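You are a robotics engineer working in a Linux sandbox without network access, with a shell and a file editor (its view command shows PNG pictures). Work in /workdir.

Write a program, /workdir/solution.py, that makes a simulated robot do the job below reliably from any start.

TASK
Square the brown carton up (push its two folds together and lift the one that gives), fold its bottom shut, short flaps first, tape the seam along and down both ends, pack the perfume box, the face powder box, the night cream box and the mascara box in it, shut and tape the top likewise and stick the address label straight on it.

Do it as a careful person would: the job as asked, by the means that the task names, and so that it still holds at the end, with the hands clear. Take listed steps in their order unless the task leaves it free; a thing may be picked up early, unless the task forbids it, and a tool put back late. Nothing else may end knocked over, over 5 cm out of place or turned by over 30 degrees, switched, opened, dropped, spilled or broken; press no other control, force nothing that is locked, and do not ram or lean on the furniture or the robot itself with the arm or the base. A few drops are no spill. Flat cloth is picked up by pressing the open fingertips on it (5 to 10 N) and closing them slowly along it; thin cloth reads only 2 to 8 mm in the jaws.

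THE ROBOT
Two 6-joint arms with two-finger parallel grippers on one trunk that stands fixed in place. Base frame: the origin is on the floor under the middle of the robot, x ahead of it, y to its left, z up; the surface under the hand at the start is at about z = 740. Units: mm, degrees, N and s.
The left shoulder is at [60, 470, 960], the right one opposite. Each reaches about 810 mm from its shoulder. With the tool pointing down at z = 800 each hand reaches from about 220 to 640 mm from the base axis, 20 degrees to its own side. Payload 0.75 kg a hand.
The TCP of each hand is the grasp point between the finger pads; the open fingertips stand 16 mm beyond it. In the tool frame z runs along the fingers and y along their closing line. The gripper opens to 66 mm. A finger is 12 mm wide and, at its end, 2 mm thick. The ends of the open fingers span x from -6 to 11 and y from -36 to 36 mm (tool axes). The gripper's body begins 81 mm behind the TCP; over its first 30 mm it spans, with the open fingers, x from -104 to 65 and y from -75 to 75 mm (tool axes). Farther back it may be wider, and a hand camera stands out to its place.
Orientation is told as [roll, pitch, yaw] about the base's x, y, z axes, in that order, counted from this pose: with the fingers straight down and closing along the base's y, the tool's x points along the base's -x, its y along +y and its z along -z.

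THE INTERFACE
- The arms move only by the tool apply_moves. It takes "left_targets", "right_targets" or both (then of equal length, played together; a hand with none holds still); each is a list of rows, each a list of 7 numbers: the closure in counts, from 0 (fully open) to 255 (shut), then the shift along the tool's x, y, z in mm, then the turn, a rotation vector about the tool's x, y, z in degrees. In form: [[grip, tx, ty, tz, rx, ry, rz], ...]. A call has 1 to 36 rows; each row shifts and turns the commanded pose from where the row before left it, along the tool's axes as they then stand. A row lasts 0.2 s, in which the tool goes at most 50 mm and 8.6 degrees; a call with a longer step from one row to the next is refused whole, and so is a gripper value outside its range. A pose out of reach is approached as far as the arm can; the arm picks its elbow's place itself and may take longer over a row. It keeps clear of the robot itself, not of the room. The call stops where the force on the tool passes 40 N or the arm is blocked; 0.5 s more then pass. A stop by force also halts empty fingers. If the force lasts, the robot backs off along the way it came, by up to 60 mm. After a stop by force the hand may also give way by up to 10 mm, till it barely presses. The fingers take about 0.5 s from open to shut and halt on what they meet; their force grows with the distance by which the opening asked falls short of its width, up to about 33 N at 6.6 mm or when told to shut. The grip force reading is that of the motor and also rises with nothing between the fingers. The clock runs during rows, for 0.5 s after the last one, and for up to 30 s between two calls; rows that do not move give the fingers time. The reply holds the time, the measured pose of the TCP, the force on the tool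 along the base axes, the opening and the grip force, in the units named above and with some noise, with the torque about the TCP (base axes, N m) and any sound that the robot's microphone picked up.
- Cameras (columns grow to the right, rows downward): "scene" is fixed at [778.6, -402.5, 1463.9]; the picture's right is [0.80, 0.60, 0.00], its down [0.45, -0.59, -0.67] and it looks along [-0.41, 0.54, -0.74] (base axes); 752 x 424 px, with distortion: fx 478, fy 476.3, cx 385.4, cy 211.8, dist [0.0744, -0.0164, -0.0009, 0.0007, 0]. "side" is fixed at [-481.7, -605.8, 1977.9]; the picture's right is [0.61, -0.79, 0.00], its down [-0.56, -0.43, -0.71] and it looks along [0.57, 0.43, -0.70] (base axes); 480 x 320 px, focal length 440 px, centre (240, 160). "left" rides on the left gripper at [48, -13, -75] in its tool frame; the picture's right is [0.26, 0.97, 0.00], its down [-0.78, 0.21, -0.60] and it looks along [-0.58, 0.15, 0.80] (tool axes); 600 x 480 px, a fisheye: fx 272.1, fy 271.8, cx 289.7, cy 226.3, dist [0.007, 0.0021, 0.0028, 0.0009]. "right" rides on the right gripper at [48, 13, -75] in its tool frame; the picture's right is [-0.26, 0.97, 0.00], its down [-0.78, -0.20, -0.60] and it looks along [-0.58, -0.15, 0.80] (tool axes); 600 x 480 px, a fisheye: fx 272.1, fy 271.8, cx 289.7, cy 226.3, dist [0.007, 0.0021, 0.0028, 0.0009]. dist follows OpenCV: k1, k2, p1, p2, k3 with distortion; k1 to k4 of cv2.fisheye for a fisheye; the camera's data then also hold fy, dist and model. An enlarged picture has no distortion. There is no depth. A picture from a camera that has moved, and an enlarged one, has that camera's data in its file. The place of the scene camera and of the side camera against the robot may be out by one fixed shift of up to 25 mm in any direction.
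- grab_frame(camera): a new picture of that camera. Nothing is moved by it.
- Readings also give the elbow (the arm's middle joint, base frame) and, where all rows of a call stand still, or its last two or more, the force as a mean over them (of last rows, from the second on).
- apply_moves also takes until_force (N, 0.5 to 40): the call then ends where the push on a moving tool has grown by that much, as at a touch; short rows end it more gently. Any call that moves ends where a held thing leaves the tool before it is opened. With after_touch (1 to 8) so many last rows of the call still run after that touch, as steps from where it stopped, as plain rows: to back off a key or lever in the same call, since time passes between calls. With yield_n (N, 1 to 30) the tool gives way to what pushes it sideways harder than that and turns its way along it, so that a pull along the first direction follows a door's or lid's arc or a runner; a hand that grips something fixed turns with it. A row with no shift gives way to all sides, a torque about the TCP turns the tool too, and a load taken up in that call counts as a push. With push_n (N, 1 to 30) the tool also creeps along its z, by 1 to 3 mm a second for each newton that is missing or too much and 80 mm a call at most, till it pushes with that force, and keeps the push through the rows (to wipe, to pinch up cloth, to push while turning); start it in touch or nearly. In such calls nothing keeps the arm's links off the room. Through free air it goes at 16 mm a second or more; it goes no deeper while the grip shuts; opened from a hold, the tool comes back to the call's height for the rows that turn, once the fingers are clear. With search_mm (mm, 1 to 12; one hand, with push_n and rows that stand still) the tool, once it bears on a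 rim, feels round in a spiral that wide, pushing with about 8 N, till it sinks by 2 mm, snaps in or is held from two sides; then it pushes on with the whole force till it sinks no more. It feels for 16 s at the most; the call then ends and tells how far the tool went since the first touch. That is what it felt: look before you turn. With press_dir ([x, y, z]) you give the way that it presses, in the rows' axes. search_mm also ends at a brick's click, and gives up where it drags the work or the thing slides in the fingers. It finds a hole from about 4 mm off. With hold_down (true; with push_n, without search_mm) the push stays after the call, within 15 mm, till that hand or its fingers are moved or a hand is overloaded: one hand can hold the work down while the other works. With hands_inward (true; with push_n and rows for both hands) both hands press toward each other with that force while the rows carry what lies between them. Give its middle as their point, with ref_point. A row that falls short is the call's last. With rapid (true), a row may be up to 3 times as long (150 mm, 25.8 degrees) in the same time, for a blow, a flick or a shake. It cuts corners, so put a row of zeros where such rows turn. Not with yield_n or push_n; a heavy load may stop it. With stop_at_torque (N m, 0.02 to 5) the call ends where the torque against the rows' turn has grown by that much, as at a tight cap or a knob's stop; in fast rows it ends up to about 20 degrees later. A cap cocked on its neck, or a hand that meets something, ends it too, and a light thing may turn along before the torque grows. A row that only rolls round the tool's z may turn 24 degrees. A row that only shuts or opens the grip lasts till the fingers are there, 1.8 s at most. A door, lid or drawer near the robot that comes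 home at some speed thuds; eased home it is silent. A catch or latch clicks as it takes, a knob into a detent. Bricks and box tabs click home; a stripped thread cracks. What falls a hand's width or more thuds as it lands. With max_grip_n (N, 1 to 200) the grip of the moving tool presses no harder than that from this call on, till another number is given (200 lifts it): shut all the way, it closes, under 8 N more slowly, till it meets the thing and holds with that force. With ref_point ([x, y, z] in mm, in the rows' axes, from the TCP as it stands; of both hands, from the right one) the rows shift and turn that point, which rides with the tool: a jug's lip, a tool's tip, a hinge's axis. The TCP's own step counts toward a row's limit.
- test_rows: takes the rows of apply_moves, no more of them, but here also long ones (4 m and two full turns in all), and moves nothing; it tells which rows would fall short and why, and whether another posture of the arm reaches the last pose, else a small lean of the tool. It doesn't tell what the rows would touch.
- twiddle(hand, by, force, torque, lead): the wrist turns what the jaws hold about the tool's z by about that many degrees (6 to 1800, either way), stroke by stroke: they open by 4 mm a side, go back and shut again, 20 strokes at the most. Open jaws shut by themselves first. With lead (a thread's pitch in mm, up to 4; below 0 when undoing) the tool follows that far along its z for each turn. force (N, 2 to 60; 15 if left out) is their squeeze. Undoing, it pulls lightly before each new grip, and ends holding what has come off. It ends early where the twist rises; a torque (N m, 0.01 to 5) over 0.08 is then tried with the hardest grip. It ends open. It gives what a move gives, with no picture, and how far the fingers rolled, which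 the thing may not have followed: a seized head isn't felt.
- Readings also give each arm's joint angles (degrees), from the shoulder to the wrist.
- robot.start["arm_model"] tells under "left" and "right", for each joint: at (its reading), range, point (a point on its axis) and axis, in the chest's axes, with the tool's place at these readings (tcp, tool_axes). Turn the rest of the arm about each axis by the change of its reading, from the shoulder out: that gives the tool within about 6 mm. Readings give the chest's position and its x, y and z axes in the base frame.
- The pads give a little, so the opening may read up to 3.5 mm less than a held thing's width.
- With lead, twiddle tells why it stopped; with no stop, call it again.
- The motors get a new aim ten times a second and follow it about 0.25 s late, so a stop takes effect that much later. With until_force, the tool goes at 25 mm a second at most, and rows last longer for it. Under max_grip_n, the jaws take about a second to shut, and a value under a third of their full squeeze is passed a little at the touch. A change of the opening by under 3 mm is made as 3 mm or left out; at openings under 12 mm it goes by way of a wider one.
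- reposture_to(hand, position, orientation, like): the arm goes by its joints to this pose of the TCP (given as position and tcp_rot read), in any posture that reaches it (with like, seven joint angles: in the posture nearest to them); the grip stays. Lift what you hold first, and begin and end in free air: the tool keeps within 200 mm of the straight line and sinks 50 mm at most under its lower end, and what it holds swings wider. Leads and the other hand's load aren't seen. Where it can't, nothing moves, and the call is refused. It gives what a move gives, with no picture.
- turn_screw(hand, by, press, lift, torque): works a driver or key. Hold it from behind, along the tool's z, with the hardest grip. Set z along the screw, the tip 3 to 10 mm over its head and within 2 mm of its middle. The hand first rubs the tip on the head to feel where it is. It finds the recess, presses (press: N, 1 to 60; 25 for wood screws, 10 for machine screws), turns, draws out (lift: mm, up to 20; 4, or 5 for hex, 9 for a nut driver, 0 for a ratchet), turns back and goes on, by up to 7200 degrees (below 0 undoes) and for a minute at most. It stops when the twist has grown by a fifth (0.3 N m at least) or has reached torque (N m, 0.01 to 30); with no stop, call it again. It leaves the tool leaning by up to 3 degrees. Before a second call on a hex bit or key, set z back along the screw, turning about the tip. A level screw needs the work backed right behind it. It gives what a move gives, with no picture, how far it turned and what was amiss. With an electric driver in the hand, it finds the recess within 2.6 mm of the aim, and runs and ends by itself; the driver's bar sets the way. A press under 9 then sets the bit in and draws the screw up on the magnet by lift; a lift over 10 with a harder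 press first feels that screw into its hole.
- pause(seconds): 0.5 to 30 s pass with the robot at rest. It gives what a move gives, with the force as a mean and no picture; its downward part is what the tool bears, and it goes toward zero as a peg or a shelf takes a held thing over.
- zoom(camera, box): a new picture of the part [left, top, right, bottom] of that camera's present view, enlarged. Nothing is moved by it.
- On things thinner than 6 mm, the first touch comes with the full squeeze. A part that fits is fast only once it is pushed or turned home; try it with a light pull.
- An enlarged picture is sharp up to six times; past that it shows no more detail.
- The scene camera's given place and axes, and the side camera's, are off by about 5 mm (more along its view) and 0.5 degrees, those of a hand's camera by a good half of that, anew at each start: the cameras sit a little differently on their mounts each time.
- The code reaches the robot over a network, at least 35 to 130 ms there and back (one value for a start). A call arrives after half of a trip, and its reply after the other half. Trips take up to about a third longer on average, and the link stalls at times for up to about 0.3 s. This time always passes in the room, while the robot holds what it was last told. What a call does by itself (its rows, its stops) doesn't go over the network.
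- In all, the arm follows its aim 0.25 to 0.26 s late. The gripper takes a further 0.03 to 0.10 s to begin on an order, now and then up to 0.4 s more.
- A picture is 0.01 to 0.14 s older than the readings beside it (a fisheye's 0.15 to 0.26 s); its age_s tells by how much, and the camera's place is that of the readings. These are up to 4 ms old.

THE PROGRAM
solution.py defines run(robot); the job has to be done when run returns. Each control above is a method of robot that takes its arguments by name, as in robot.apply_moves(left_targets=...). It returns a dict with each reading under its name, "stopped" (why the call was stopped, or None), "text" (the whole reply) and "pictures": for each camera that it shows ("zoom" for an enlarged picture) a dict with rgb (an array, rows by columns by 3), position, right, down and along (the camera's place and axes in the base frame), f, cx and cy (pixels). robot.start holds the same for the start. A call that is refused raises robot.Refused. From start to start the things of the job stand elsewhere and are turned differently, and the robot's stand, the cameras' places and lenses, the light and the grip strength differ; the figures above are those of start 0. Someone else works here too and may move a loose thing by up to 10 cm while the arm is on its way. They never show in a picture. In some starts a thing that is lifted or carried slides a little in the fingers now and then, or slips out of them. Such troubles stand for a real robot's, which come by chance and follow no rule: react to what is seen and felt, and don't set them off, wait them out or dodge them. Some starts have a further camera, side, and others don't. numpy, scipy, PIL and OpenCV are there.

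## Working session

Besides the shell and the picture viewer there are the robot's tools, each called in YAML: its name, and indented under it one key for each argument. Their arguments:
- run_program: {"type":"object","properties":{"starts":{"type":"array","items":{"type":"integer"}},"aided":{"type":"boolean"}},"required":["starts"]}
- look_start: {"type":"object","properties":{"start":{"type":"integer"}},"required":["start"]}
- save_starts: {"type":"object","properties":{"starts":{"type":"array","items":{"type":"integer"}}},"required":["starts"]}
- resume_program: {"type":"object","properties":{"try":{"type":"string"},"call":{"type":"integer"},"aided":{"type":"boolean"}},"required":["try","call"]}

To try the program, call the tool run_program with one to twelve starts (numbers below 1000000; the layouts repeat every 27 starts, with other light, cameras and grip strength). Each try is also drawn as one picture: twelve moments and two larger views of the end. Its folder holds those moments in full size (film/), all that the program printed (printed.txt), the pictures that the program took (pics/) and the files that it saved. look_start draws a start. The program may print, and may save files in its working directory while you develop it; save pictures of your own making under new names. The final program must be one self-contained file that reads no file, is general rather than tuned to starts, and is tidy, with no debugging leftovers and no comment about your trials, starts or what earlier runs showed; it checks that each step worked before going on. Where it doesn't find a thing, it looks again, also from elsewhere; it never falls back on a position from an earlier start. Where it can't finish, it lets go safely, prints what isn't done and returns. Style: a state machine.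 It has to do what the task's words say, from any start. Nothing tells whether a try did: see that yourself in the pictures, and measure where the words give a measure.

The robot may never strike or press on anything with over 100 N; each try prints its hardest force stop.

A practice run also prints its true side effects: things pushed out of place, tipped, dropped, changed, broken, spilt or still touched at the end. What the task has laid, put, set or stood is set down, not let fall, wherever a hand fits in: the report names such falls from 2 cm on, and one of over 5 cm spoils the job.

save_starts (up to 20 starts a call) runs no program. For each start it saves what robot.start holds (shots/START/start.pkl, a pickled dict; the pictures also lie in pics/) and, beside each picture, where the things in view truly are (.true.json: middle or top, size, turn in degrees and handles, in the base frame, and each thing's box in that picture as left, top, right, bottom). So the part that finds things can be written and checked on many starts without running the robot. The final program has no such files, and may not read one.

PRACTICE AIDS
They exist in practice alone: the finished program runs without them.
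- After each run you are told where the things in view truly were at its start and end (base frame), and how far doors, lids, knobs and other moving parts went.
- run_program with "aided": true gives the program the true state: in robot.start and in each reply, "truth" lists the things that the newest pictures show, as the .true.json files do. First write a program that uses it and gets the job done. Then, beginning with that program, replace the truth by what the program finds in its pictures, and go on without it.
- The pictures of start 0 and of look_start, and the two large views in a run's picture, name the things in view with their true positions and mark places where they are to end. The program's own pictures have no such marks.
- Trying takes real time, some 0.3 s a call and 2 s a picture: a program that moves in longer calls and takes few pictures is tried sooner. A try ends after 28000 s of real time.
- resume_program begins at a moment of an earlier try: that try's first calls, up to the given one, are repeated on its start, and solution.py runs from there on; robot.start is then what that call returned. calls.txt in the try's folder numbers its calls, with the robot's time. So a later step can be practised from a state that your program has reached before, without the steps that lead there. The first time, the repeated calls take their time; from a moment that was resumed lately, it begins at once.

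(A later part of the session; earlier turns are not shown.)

```bash
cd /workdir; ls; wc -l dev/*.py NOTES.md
```

```text
NOTES.md
__pycache__
dev
pics
runs
shots
solution.py
start0
v
   48 dev/cal1.py
   33 dev/cal2.py
   17 dev/cal3.py
  357 dev/core.py
  144 dev/dbg.py
   24 dev/layouts.py
   82 dev/lib0.py
   12 dev/m.py
    8 dev/off.py
   18 dev/ov.py
   62 dev/p_1cam.py
  141 dev/p_2room.py
   22 dev/study1.py
    4 dev/t.py
   41 NOTES.md
 1013 total
```

```bash
cd /workdir; cat dev/core.py
```

```text
import numpy as np
import cv2
from scipy.optimize import least_squares
from scipy.spatial.distance import cdist
from scipy.spatial.transform import Rotation

TABLE = 740.0
EX, EY, EZ = np.eye(3)
TOOL_DOWN = np.diag([-1.0, 1.0, -1.0])
STRETCHED = 12.0    # rows stall where the wrist is bent less than this


class Trouble(Exception):
    """A step did not work."""


# ---------------------------------------------------------------- geometry

def vec(*a):
    return np.array(a if len(a) > 1 else a[0], float)


def unit(v):
    v = vec(v)
    return v / np.linalg.norm(v)


def cross(a, b):
    return np.array([a[1] * b[2] - a[2] * b[1], a[2] * b[0] - a[0] * b[2], a[0] * b[1] - a[1] * b[0]])


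def rot(v):
    """Rotation matrix of a rotation vector in degrees."""
    return cv2.Rodrigues(np.radians(vec(v)))[0]


def rotvec(R):
    return Rotation.from_matrix(R).as_rotvec(degrees=True)


def tool_axes(z, x=None, y=None):
    """Tool orientation from the fingers' direction and a rough x or y axis."""
    z = unit(z)
    if x is None:
        x = cross(vec(y), z)
    x = unit(vec(x) - z * (vec(x) @ z))
    return np.stack([x, cross(z, x), z], 1)


def sind(a):
    return np.sin(np.radians(a))


def cosd(a):
    return np.cos(np.radians(a))


def wrap(a, period=360.0):
    return (a + period / 2) % period - period / 2


class Pose:
    """A place and an orientation."""

    def __init__(self, p=(0, 0, 0), R=None):
        self.p = vec(p)
        self.R = np.eye(3) if R is None else R

    def __matmul__(self, o):
        if isinstance(o, Pose):
            return Pose(self.p + self.R @ o.p, self.R @ o.R)
        return vec(o) @ self.R.T + self.p

    def inv(self):
        return Pose(-self.R.T @ self.p, self.R.T)

    def shifted(self, d):
        return Pose(self.p + vec(d), self.R)

    def back(self, d):
        return Pose(self.p - d * self.R[:, 2], self.R)

    def turned(self, v, about):
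        Q = rot(v)
        return Pose(vec(about) + Q @ (self.p - vec(about)), Q @ self.R)

    def toward(self, o, t):
        return Pose(self.p + t * (o.p - self.p), rot(t * rotvec(o.R @ self.R.T)) @ self.R)

    def gap(self, o):
        return np.linalg.norm(o.p - self.p), np.linalg.norm(rotvec(o.R @ self.R.T))


# ---------------------------------------------------------------- arms

class Arm:
    """One arm: kinematics, its joints' give and friction, and where it was last told to be."""

    JOINTS = [0, 1, 3, 4, 5, 6]
    GIVE = vec(0.68, 0.22, 0.2, 0.9, 0.45, 4.8)          # degrees per N m
    FRICTION = vec(0.1, 0.7, 0.39, 0.14, 0.17, 0.17)     # degrees of lag

    def __init__(self, name, start):
        m, chest = start["arm_model"][name], vec(start["chest position"])
        self.name, self.side = name, 1 if name == "left" else -1
        self.at = vec(m["at"])[self.JOINTS]
        self.limits = vec(m["range"])[self.JOINTS]
        self.points = vec(m["point"])[self.JOINTS] + chest
        self.axes = np.array([unit(m["axis"][i]) for i in self.JOINTS])
        u, _, vt = np.linalg.svd(vec(m["tool_axes"]).T)
        self.home = Pose(vec(m["tcp"]) + chest, u @ vt)
        self.offset = np.zeros(6)
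        self.load = (0.0, np.zeros(3))
        self.grip = 0
        self.lag = np.zeros(6)
        self.trim = np.zeros(6)
        self.read(start)
        self.guess_aim()
        self.q_goal = self.q + self.offset

    def chain(self, q):
        R, t, points, axes = np.eye(3), np.zeros(3), np.empty((6, 3)), np.empty((6, 3))
        turn = self.axes * np.radians(q - self.at)[:, None]
        for i in range(6):
            points[i], axes[i] = R @ self.points[i] + t, R @ self.axes[i]
            R = R @ cv2.Rodrigues(turn[i])[0]
            t = points[i] - R @ self.points[i]
        return Pose(R @ self.home.p + t, R @ self.home.R), points, axes

    def fk(self, q):
        return self.chain(q)[0]

    def ik(self, goal, q, rounds=40):
        """Joint angles for a pose, from a first guess, and by how much they miss it."""
        q = vec(q)
        for _ in range(rounds):
            pose, points, axes = self.chain(q)
            e = np.concatenate([goal.p - pose.p, 200 * np.radians(rotvec(goal.R @ pose.R.T))])
            if e @ e < 0.002:
                break
            J = np.vstack([np.cross(axes, pose.p - points).T, 200 * axes.T])
            d = np.degrees(J.T @ np.linalg.solve(J @ J.T + 30 * np.eye(6), e))
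            q = np.clip(q + d * min(1, 20 / np.abs(d).max()), *self.limits.T)
        return q, np.linalg.norm(e)

    def postures(self, goal):
        """The joint angles that reach a pose with the elbow up: one set for each way of the wrist."""
        shoulder, elbow, wrist = self.points[[1, 2, 4]]
        a, b = np.linalg.norm(elbow - shoulder), np.linalg.norm(wrist - elbow)
        w = goal.back(np.linalg.norm(self.home.p - wrist)).p - shoulder
        d = np.linalg.norm(w)
        if not 80 < d < a + b - 1:
            return []
        rise = np.degrees(np.arcsin(w[2] / d))
        upper = rise + np.degrees(np.arccos((a * a + d * d - b * b) / (2 * a * d)))
        fore = rise - np.degrees(np.arccos((b * b + d * d - a * a) / (2 * b * d)))
        heading = np.degrees(np.arctan2(w[1], w[0]))
        M = (rot(heading * EZ) @ rot(-fore * EY)).T @ goal.R @ rot(-90 * EY)
        roll, pitch, twist = np.degrees([np.arctan2(M[1, 0], -M[2, 0]), np.arccos(np.clip(M[0, 0], -1, 1)),
                                         np.arctan2(M[0, 1], M[0, 2])])
        out = []
        for sign, half in ((1, 0), (-1, 180)):
            q = vec(-self.side * heading, 78.7 - upper, 11.3 + upper - fore,
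                    wrap(half - self.side * roll), sign * pitch, wrap(half - self.side * twist))
            if np.all(q > self.limits[:, 0]) and np.all(q < self.limits[:, 1]):
                out.append(q)
        return out

    def follow(self, poses, q):
        """The joint angles along a path, beginning near q; None if the arm cannot follow it."""
        out = []
        for pose in poses:
            q_new, miss = self.ik(pose, q, 12)
            if miss > 1 or (out and np.abs(q_new - q).max() > 25):
                return None
            q = q_new
            out.append(q)
        return np.array(out)

    def entries(self, poses):
        """The ways in which the arm can follow a path, the one with the least swing first."""
        ways = [self.follow(poses, q) for q in self.postures(poses[0])]
        ways = [w for w in ways if w is not None and np.abs(w[:, 4]).min() > STRETCHED + 2
                and np.all(w > self.limits[:, 0] + 3) and np.all(w < self.limits[:, 1] - 3)]
        return sorted(ways, key=lambda w: np.abs(w[0] - self.q_goal).sum() + np.abs(np.diff(w, axis=0)).sum())

    def read(self, reply):
        n = self.name
        turn = Rotation.from_euler("xyz", reply[n + "_tcp_rot"], degrees=True).as_matrix()
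        self.reading = Pose(reply[n + "_position"], turn @ TOOL_DOWN)
        self.q = self.ik(self.reading, vec(reply[n + "_joint angles"])[self.JOINTS], 3)[0]
        self.width = reply[n + "_width"]
        self.force = vec(reply.get(n + "_mean force", reply[n + "_contact_force"]))
        self.moment = vec(reply[n + "_moment"])

    @property
    def pose(self):
        """Where the tool truly is."""
        return self.fk(self.q + self.offset)

    def sag(self, q, push=None):
        """How far the joints give under the arm's weight, its load and a push of the tool."""
        pose, P, axes = self.chain(q)
        weights = [(0.4 * P[1] + 0.6 * P[2], 0.48, 2), (0.4 * P[2] + 0.6 * P[3], 0.2, 3),
                   (0.4 * P[3] + 0.6 * P[4], 0.25, 4), (P[5], 0.07, 5), (pose.back(110).p, 0.42, 6),
                   (pose @ self.load[1], self.load[0], 6)]
        forces = [(at, -9.81 * kg * EZ, n) for at, kg, n in weights]
        if push is not None:
            forces.append((pose @ push[1], -vec(push[0]), 6))
        torque = np.zeros(6)
        for at, f, n in forces:
            torque[:n] += np.sum(axes[:n] * np.cross(at - P[:n], f), 1) / 1000
        return self.GIVE * torque

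    def rows(self, poses, grips, pushes):
        """Rows that take the true tool through these poses; notes the new aim."""
        q, rows = self.q_goal, []
        for goal, grip, push in zip(poses, grips, pushes):
            q_new, miss = self.ik(goal, q) if isinstance(goal, Pose) else (goal, 0)
            if miss > 6:
                raise Trouble("the %s arm does not reach %s" % (self.name, goal.p.round()))
            self.lag = np.clip(self.lag + (q_new - q) / 0.12, -1, 1)
            q = q_new
            self.q_aim = q - self.offset - self.sag(q, push) + self.FRICTION * self.lag + self.trim
            aim = self.fk(self.q_aim)
            step = self.aim.inv() @ aim
            shift, turn = step.p, rotvec(step.R)
            scale = min(1, 49.5 / max(np.linalg.norm(shift), 1e-6), 8.5 / max(np.linalg.norm(turn), 1e-6))
            self.aim = self.aim @ Pose(shift * scale, rot(turn * scale))
            self.grip = self.grip if grip is None else grip
            rows.append([int(self.grip)] + (np.r_[shift, turn] * scale).tolist())
        self.q_goal = q
        return rows

    def learn(self, gain=0.7):
        """After a move through free air, take what is left of the miss into the trim."""
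        miss = self.q_goal - self.offset - self.q
        if np.abs(miss).max() < 2.5:
            self.trim = np.clip(self.trim + gain * miss, -1.5, 1.5)

    def guess_aim(self):
        """After a stop, work out the aim from the force that the motors report."""
        pose, P, axes = self.chain(self.q)
        torque = np.sum(axes * (np.cross(pose.p - P, self.force) / 1000 + self.moment), 1)
        self.q_aim = self.q - self.sag(self.q) - self.GIVE * torque
        self.aim = self.fk(self.q_aim)
        self.q_goal, self.lag = self.q + self.offset, np.zeros(6)

    @property
    def goal(self):
        """Where the tool was last sent."""
        return self.fk(self.q_goal)


def sample(start, ways, step, turn=6.0):
    """Poses along straight legs through the ways, at most so far apart."""
    out = []
    for way in ways:
        mm, deg = start.gap(way)
        n = max(1, int(np.ceil(max(mm / step, deg / turn))))
        out += [start.toward(way, (i + 1) / n) for i in range(n)]
        start = way
    return out


class Rig:
    """Both arms, moved in true coordinates."""

    def __init__(self, robot):
        self.robot = robot
        self.left, self.right = Arm("left", robot.start), Arm("right", robot.start)
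        self.arms = (self.left, self.right)
        self.reply = robot.start

    def note(self, reply):
        self.reply = reply
        for arm in self.arms:
            arm.read(reply)
        return reply

    def play(self, tracks, grips=None, pushes=None, free=False, **options):
        """Play lists of poses, one pose a row, on one or both arms. Returns why it stopped, or None."""
        n = max(len(t) for t in tracks.values())

        def padded(items):
            items = items if isinstance(items, list) else [items]
            return items + items[-1:] * (n - len(items))

        rows = {arm: arm.rows(padded(track), padded((grips or {}).get(arm)), padded((pushes or {}).get(arm)))
                for arm, track in tracks.items()}
        for i in range(0, n, 36):
            targets = {arm.name + "_targets": r[i:i + 36] for arm, r in rows.items()}
            stopped = self.note(self.robot.apply_moves(**targets, **options))["stopped"]
            if stopped:
                self.note(self.robot.pause(seconds=0.6))
                for arm in tracks:
                    arm.guess_aim()
                return stopped
        if free:
            for arm in tracks:
                arm.learn()
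        return None

    def move(self, arm, *ways, step=30.0, turn=6.0, grip=None, push=None, **options):
        return self.play({arm: sample(arm.goal, ways, step, turn)}, {arm: grip}, {arm: push}, **options)

    def move_both(self, left, right, step=30.0, turn=6.0, **options):
        return self.play({self.left: sample(self.left.goal, left, step, turn),
                          self.right: sample(self.right.goal, right, step, turn)}, **options)

    def swing(self, arm, q, grip=None):
        """Go to these joint angles, all joints turning evenly. Returns why it did not get there, or None."""
        line = np.linspace(arm.q_goal, q, 41)
        stretched = np.flatnonzero(np.abs(line[:, 4]) < STRETCHED)
        if not len(stretched):
            return self.glide(arm, q, grip)
        first, last = line[np.clip(stretched[[0, -1]] + (-1, 1), 0, 40)]
        why = self.glide(arm, first, grip)
        for stop in np.linspace(first, last, int(np.abs(last - first).max() / 60) + 2)[1:]:
            why = why or self.reposture(arm, stop)
        return why or self.glide(arm, q, grip)

    def glide(self, arm, q, grip):
        n = int(np.abs(q - arm.q_goal).sum() / 3) + 2
        track, last = [], arm.q_goal
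        for t in np.linspace(0, 1, n)[1:]:
            here = arm.q_goal + t * (q - arm.q_goal)
            mm, deg = arm.fk(last).gap(arm.fk(here))
            if mm > 25 or deg > 4.5 or np.abs(here - last).max() > 5 or t == 1:
                track.append(here)
                last = here
        return self.play({arm: track}, {arm: grip}, free=True) or self.strayed(arm)

    def reposture(self, arm, q):
        """Take the wrist through its stretched position, where rows would stall."""
        arm.rows([q], [None], [None])
        arm.aim = arm.fk(arm.q_aim)
        turn = Rotation.from_matrix(arm.aim.R @ TOOL_DOWN).as_euler("xyz", degrees=True)
        try:
            self.note(self.robot.reposture_to(hand=arm.name, position=arm.aim.p.tolist(), orientation=turn.tolist(),
                                              like=np.insert(arm.q_aim, 2, 0).tolist()))
        except self.robot.Refused as e:
            print("refused", q, e)  # DEV
            arm.guess_aim()
            return "refused"
        return self.strayed(arm)

    def strayed(self, arm):
        mm, deg = arm.pose.gap(arm.goal)
        if mm > 20 or deg > 12 or np.abs(arm.q + arm.offset - arm.q_goal).max() > 20:
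            arm.guess_aim()
            return "strayed"
        return None

    def set_grip(self, arm, grip, **options):
        arm.grip = grip
        self.note(self.robot.apply_moves(**{arm.name + "_targets": [[int(grip), 0, 0, 0, 0, 0, 0]]}, **options))
```

```bash
cd /workdir; cat dev/p_1cam.py dev/p_2room.py
```

```text
# ---------------------------------------------------------------- cameras

class View:
    """A picture with its lens and the place it was taken from."""

    def __init__(self, picture):
        self.rgb = picture["rgb"]
        u, _, vt = np.linalg.svd(vec([picture[k] for k in ("right", "down", "along")]).T)
        self.pose = Pose(picture["position"], u @ vt)
        self.f = vec(picture["f"], picture.get("fy", picture["f"]))
        self.centre = vec(picture["cx"], picture["cy"])
        self.fisheye = picture.get("model") == "fisheye"
        self.dist = vec(list(picture.get("dist", ())) + [0] * 5)[:5]

    def bend(self, t):
        k, s = self.dist, t * t
        return 1 + s * (k[0] + s * (k[1] + s * (k[2] + s * k[3])))

    def warp(self, a, b):
        k1, k2, p1, p2, k3 = self.dist
        s = np.minimum(a * a + b * b, 2.0)
        return 1 + s * (k1 + s * (k2 + s * k3)), 2 * p1 * a * b + p2 * (s + 2 * a * a), p1 * (s + 2 * b * b) + 2 * p2 * a * b

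    def project(self, points, pose=None):
        x, y, z = np.moveaxis((pose or self.pose).inv() @ points, -1, 0)
        if self.fisheye:
            r = np.hypot(x, y) + 1e-9
            t = np.arctan2(r, z)
            scale = t * self.bend(t) / r
            a, b = x * scale, y * scale
        else:
            a, b = x / np.maximum(z, 1e-3), y / np.maximum(z, 1e-3)
            gain, da, db = self.warp(a, b)
            a, b = a * gain + da, b * gain + db
        return np.stack([a, b], -1) * self.f + self.centre

    def rays(self, pixels):
        a0, b0 = np.moveaxis((vec(pixels) - self.centre) / self.f, -1, 0)
        if self.fisheye:
            t = r = np.hypot(a0, b0) + 1e-9
            for _ in range(5):
                t = r / self.bend(t)
            d = np.stack([a0 * np.sin(t) / r, b0 * np.sin(t) / r, np.cos(t)], -1)
        else:
            a, b = a0, b0
            for _ in range(6):
                gain, da, db = self.warp(a, b)
                a, b = (a0 - da) / gain, (b0 - db) / gain
            d = np.stack([a, b, np.ones_like(a)], -1)
        return (d / np.linalg.norm(d, axis=-1, keepdims=True)) @ self.pose.R.T

    def on_level(self, pixels, z):
        d = self.rays(pixels)
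        return self.pose.p + d * ((z - self.pose.p[2]) / d[..., 2:])

    def pick(self, image, pixels):
        """The image's values at these pixels."""
        p = np.asarray(pixels, np.float32)
        grid = p.reshape(-1, p.shape[-2] if p.ndim > 1 else 1, 2)
        return cv2.remap(image, grid, None, cv2.INTER_LINEAR).reshape(p.shape[:-1] + image.shape[2:])


# ---------------------------------------------------------------- keeping clear

def shell(x0, x1, y0, y1, z0, z1, pitch=22.0):
    """Points all over the faces of a block, as balls of no size."""
    axes = [np.linspace(a, b, int(np.ceil((b - a) / pitch)) + 1) for a, b in ((x0, x1), (y0, y1), (z0, z1))]
    grid = np.stack(np.meshgrid(*axes, indexing="ij"), -1).reshape(-1, 3)
    grid = grid[((grid == grid.min(0)) | (grid == grid.max(0))).any(1)]
    return np.c_[grid, np.zeros(len(grid))]


PALM = np.vstack([shell(-24, 28, -75, 75, -111, -77), shell(20, 68, -28, 28, -98, -72),
                  shell(-104, -44, -22, 22, -152, -105), shell(-44, -20, -22, 22, -105, -85),
                  [[0, 0, -135, 32], [0, 0, -165, 32], [0, 0, -200, 38]]])


def fingers(width):
    """Balls along the edges of both fingers at this opening."""
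    balls = []
    for t in np.linspace(0, 1, 5):
        for x in (-1 - 24 * t, 10 + 20 * t):
            for y in (width / 2, width / 2 + 2 + 26 * t):
                balls += [[x, y, 16 - 76 * t, 0], [x, -y, 16 - 76 * t, 0]]
    return vec(balls)


class Block:
    """A box in the room: its middle pose and its size."""

    def __init__(self, pose, size):
        self.pose, self.size = pose, vec(size)

    @classmethod
    def standing(cls, xy, yaw, size):
        return cls(Pose((xy[0], xy[1], TABLE + size[2] / 2), rot(yaw * EZ)), size)

    def distance(self, points):
        d = np.abs((points - self.pose.p) @ self.pose.R) - self.size / 2
        return np.linalg.norm(np.maximum(d, 0), axis=-1) + np.minimum(d.max(-1), 0)


class Room:
    """What the arms have to keep clear of, and ways round it."""

    def __init__(self, rig):
        self.rig = rig
        self.blocks = {"table": Block(Pose((700, 0, TABLE - 50)), (1000, 3000, 100)),
                       "deck": Block(Pose((-122, 0, 738)), (600, 3000, 200))}
        self.carried = {arm: np.zeros((0, 4)) for arm in rig.arms}
        self.random = np.random.default_rng(0)

    def body(self, arm, q, width=None):
        """The arm, its hand and what it carries, as balls (x, y, z, radius)."""
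        pose, joints, _ = arm.chain(q)
        width = (66 if arm.grip < 200 else arm.width) if width is None else width
        hand = np.vstack([PALM, fingers(width), self.carried[arm]])
        t = np.linspace(0, 1, 8)[:, None]
        links = np.vstack([joints[1] + (joints[2] - joints[1]) * t[4:], joints[2] + (joints[4] - joints[2]) * t])
        return np.vstack([np.c_[pose @ hand[:, :3], hand[:, 3]], np.c_[links, np.full(len(links), 36.0)]])

    def gaps(self, arm, q, width=None, other=None, but=()):
        """The distance from the arm at these joint angles to each thing, and to the balls of the other arm."""
        balls = self.body(arm, q, width)
        gaps = {name: (block.distance(balls[:, :3]) - balls[:, 3]).min()
                for name, block in self.blocks.items() if name not in but}
        if other is not None:
            gaps["other arm"] = (cdist(balls[:, :3], other[:, :3]) - balls[:, 3:] - other[:, 3]).min() - 8
        return gaps

    def partner(self, arm):
        other = self.rig.right if arm is self.rig.left else self.rig.left
        return self.body(other, other.q_goal)

    def clearance(self, arm, qs, width=None, other=None, but=()):
        return min(min(self.gaps(arm, q, width, other, but).values()) for q in qs)

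    def route(self, arm, goal, width=None, margin=30.0):
        """Joint angles to pass on a free way to the goal."""
        other, start = self.partner(arm), arm.q_goal
        ends = [self.gaps(arm, q, width, other) for q in (start, goal)]

        def free(q):
            away = [np.abs(q - end).max() for end in (start, goal)]
            gaps = self.gaps(arm, q, width, other)
            if abs(q[4]) < STRETCHED + 2 and gaps["other arm"] < 110 and away[0] > 15:
                return False
            return all(gap >= min(margin, *(e[name] - 4 + 0.4 * a for e, a in zip(ends, away))) for name, gap in gaps.items())

        def joined(a, b):
            n = int(np.abs((b - a) * (1, 1, 1, 0.5, 0.5, 0.3)).sum() / 2.5) + 2
            return all(free(a + t * (b - a)) for t in self.random.permutation(np.linspace(0, 1, n)))

        if joined(start, goal):
            return [goal]
        trees = [[start]], [[goal]]
        for attempt in range(600):
            spread = vec(20, 25, 25, 30, 30, 30) * min(1.5, 0.3 + attempt / 60)
            q = start + self.random.random() * (goal - start) + spread * self.random.normal(size=6)
            q = np.clip(q, arm.limits[:, 0] + 8, arm.limits[:, 1] - 8)
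            tcp = arm.fk(q).p
            if not (150 < tcp[0] < 680 and tcp[2] < 1300 and abs(q[0]) < 85 and free(q)):
                continue
            links = []
            for tree in trees:
                near = sorted(tree, key=lambda way: np.abs(way[-1] - q).sum())[:3]
                links.append(next((way for way in near if joined(way[-1], q)), None))
            if links[0] and links[1]:
                return links[0][1:] + [q] + links[1][::-1]
            for tree, way in zip(trees, links):
                if way:
                    tree.append(way + [q])
        raise Trouble("no free way for the %s arm" % arm.name)

    def travel(self, arm, q, grip=None):
        """Take the arm to these joint angles without touching anything."""
        for _ in range(3):
            why = None
            for stop in self.route(arm, q, None if grip is None else 66):
                why = why or self.rig.swing(arm, stop, grip)
            if not why:
                return
            print("travel", arm.name, why, arm.q, stop)  # DEV
        raise Trouble("the %s arm did not get to its place: %s" % (arm.name, why))

    def choose(self, arm, paths, width=None, but=(), other=None, enough=15.0):
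        """Of several paths, the best that the arm can follow: (path, joint angles along it, clearance)."""
        best = None
        for rank, path in enumerate(paths):
            if not all(arm.postures(pose) for pose in path[::3] + path[-1:]):
                continue
            for qs in arm.entries(path):
                gap = self.clearance(arm, qs, width, other, but)
                score = min(gap, enough) - 0.3 * rank - 0.004 * np.abs(qs[0] - arm.q_goal).sum()
                if best is None or score > best[0]:
                    best = score, path, qs, gap
            if best and best[0] > enough - 0.3 * rank - 0.5:
                break
        if best is None:
            raise Trouble("the %s arm does not reach %s" % (arm.name, paths[0][-1].p.round()))
        return best[1:]
```

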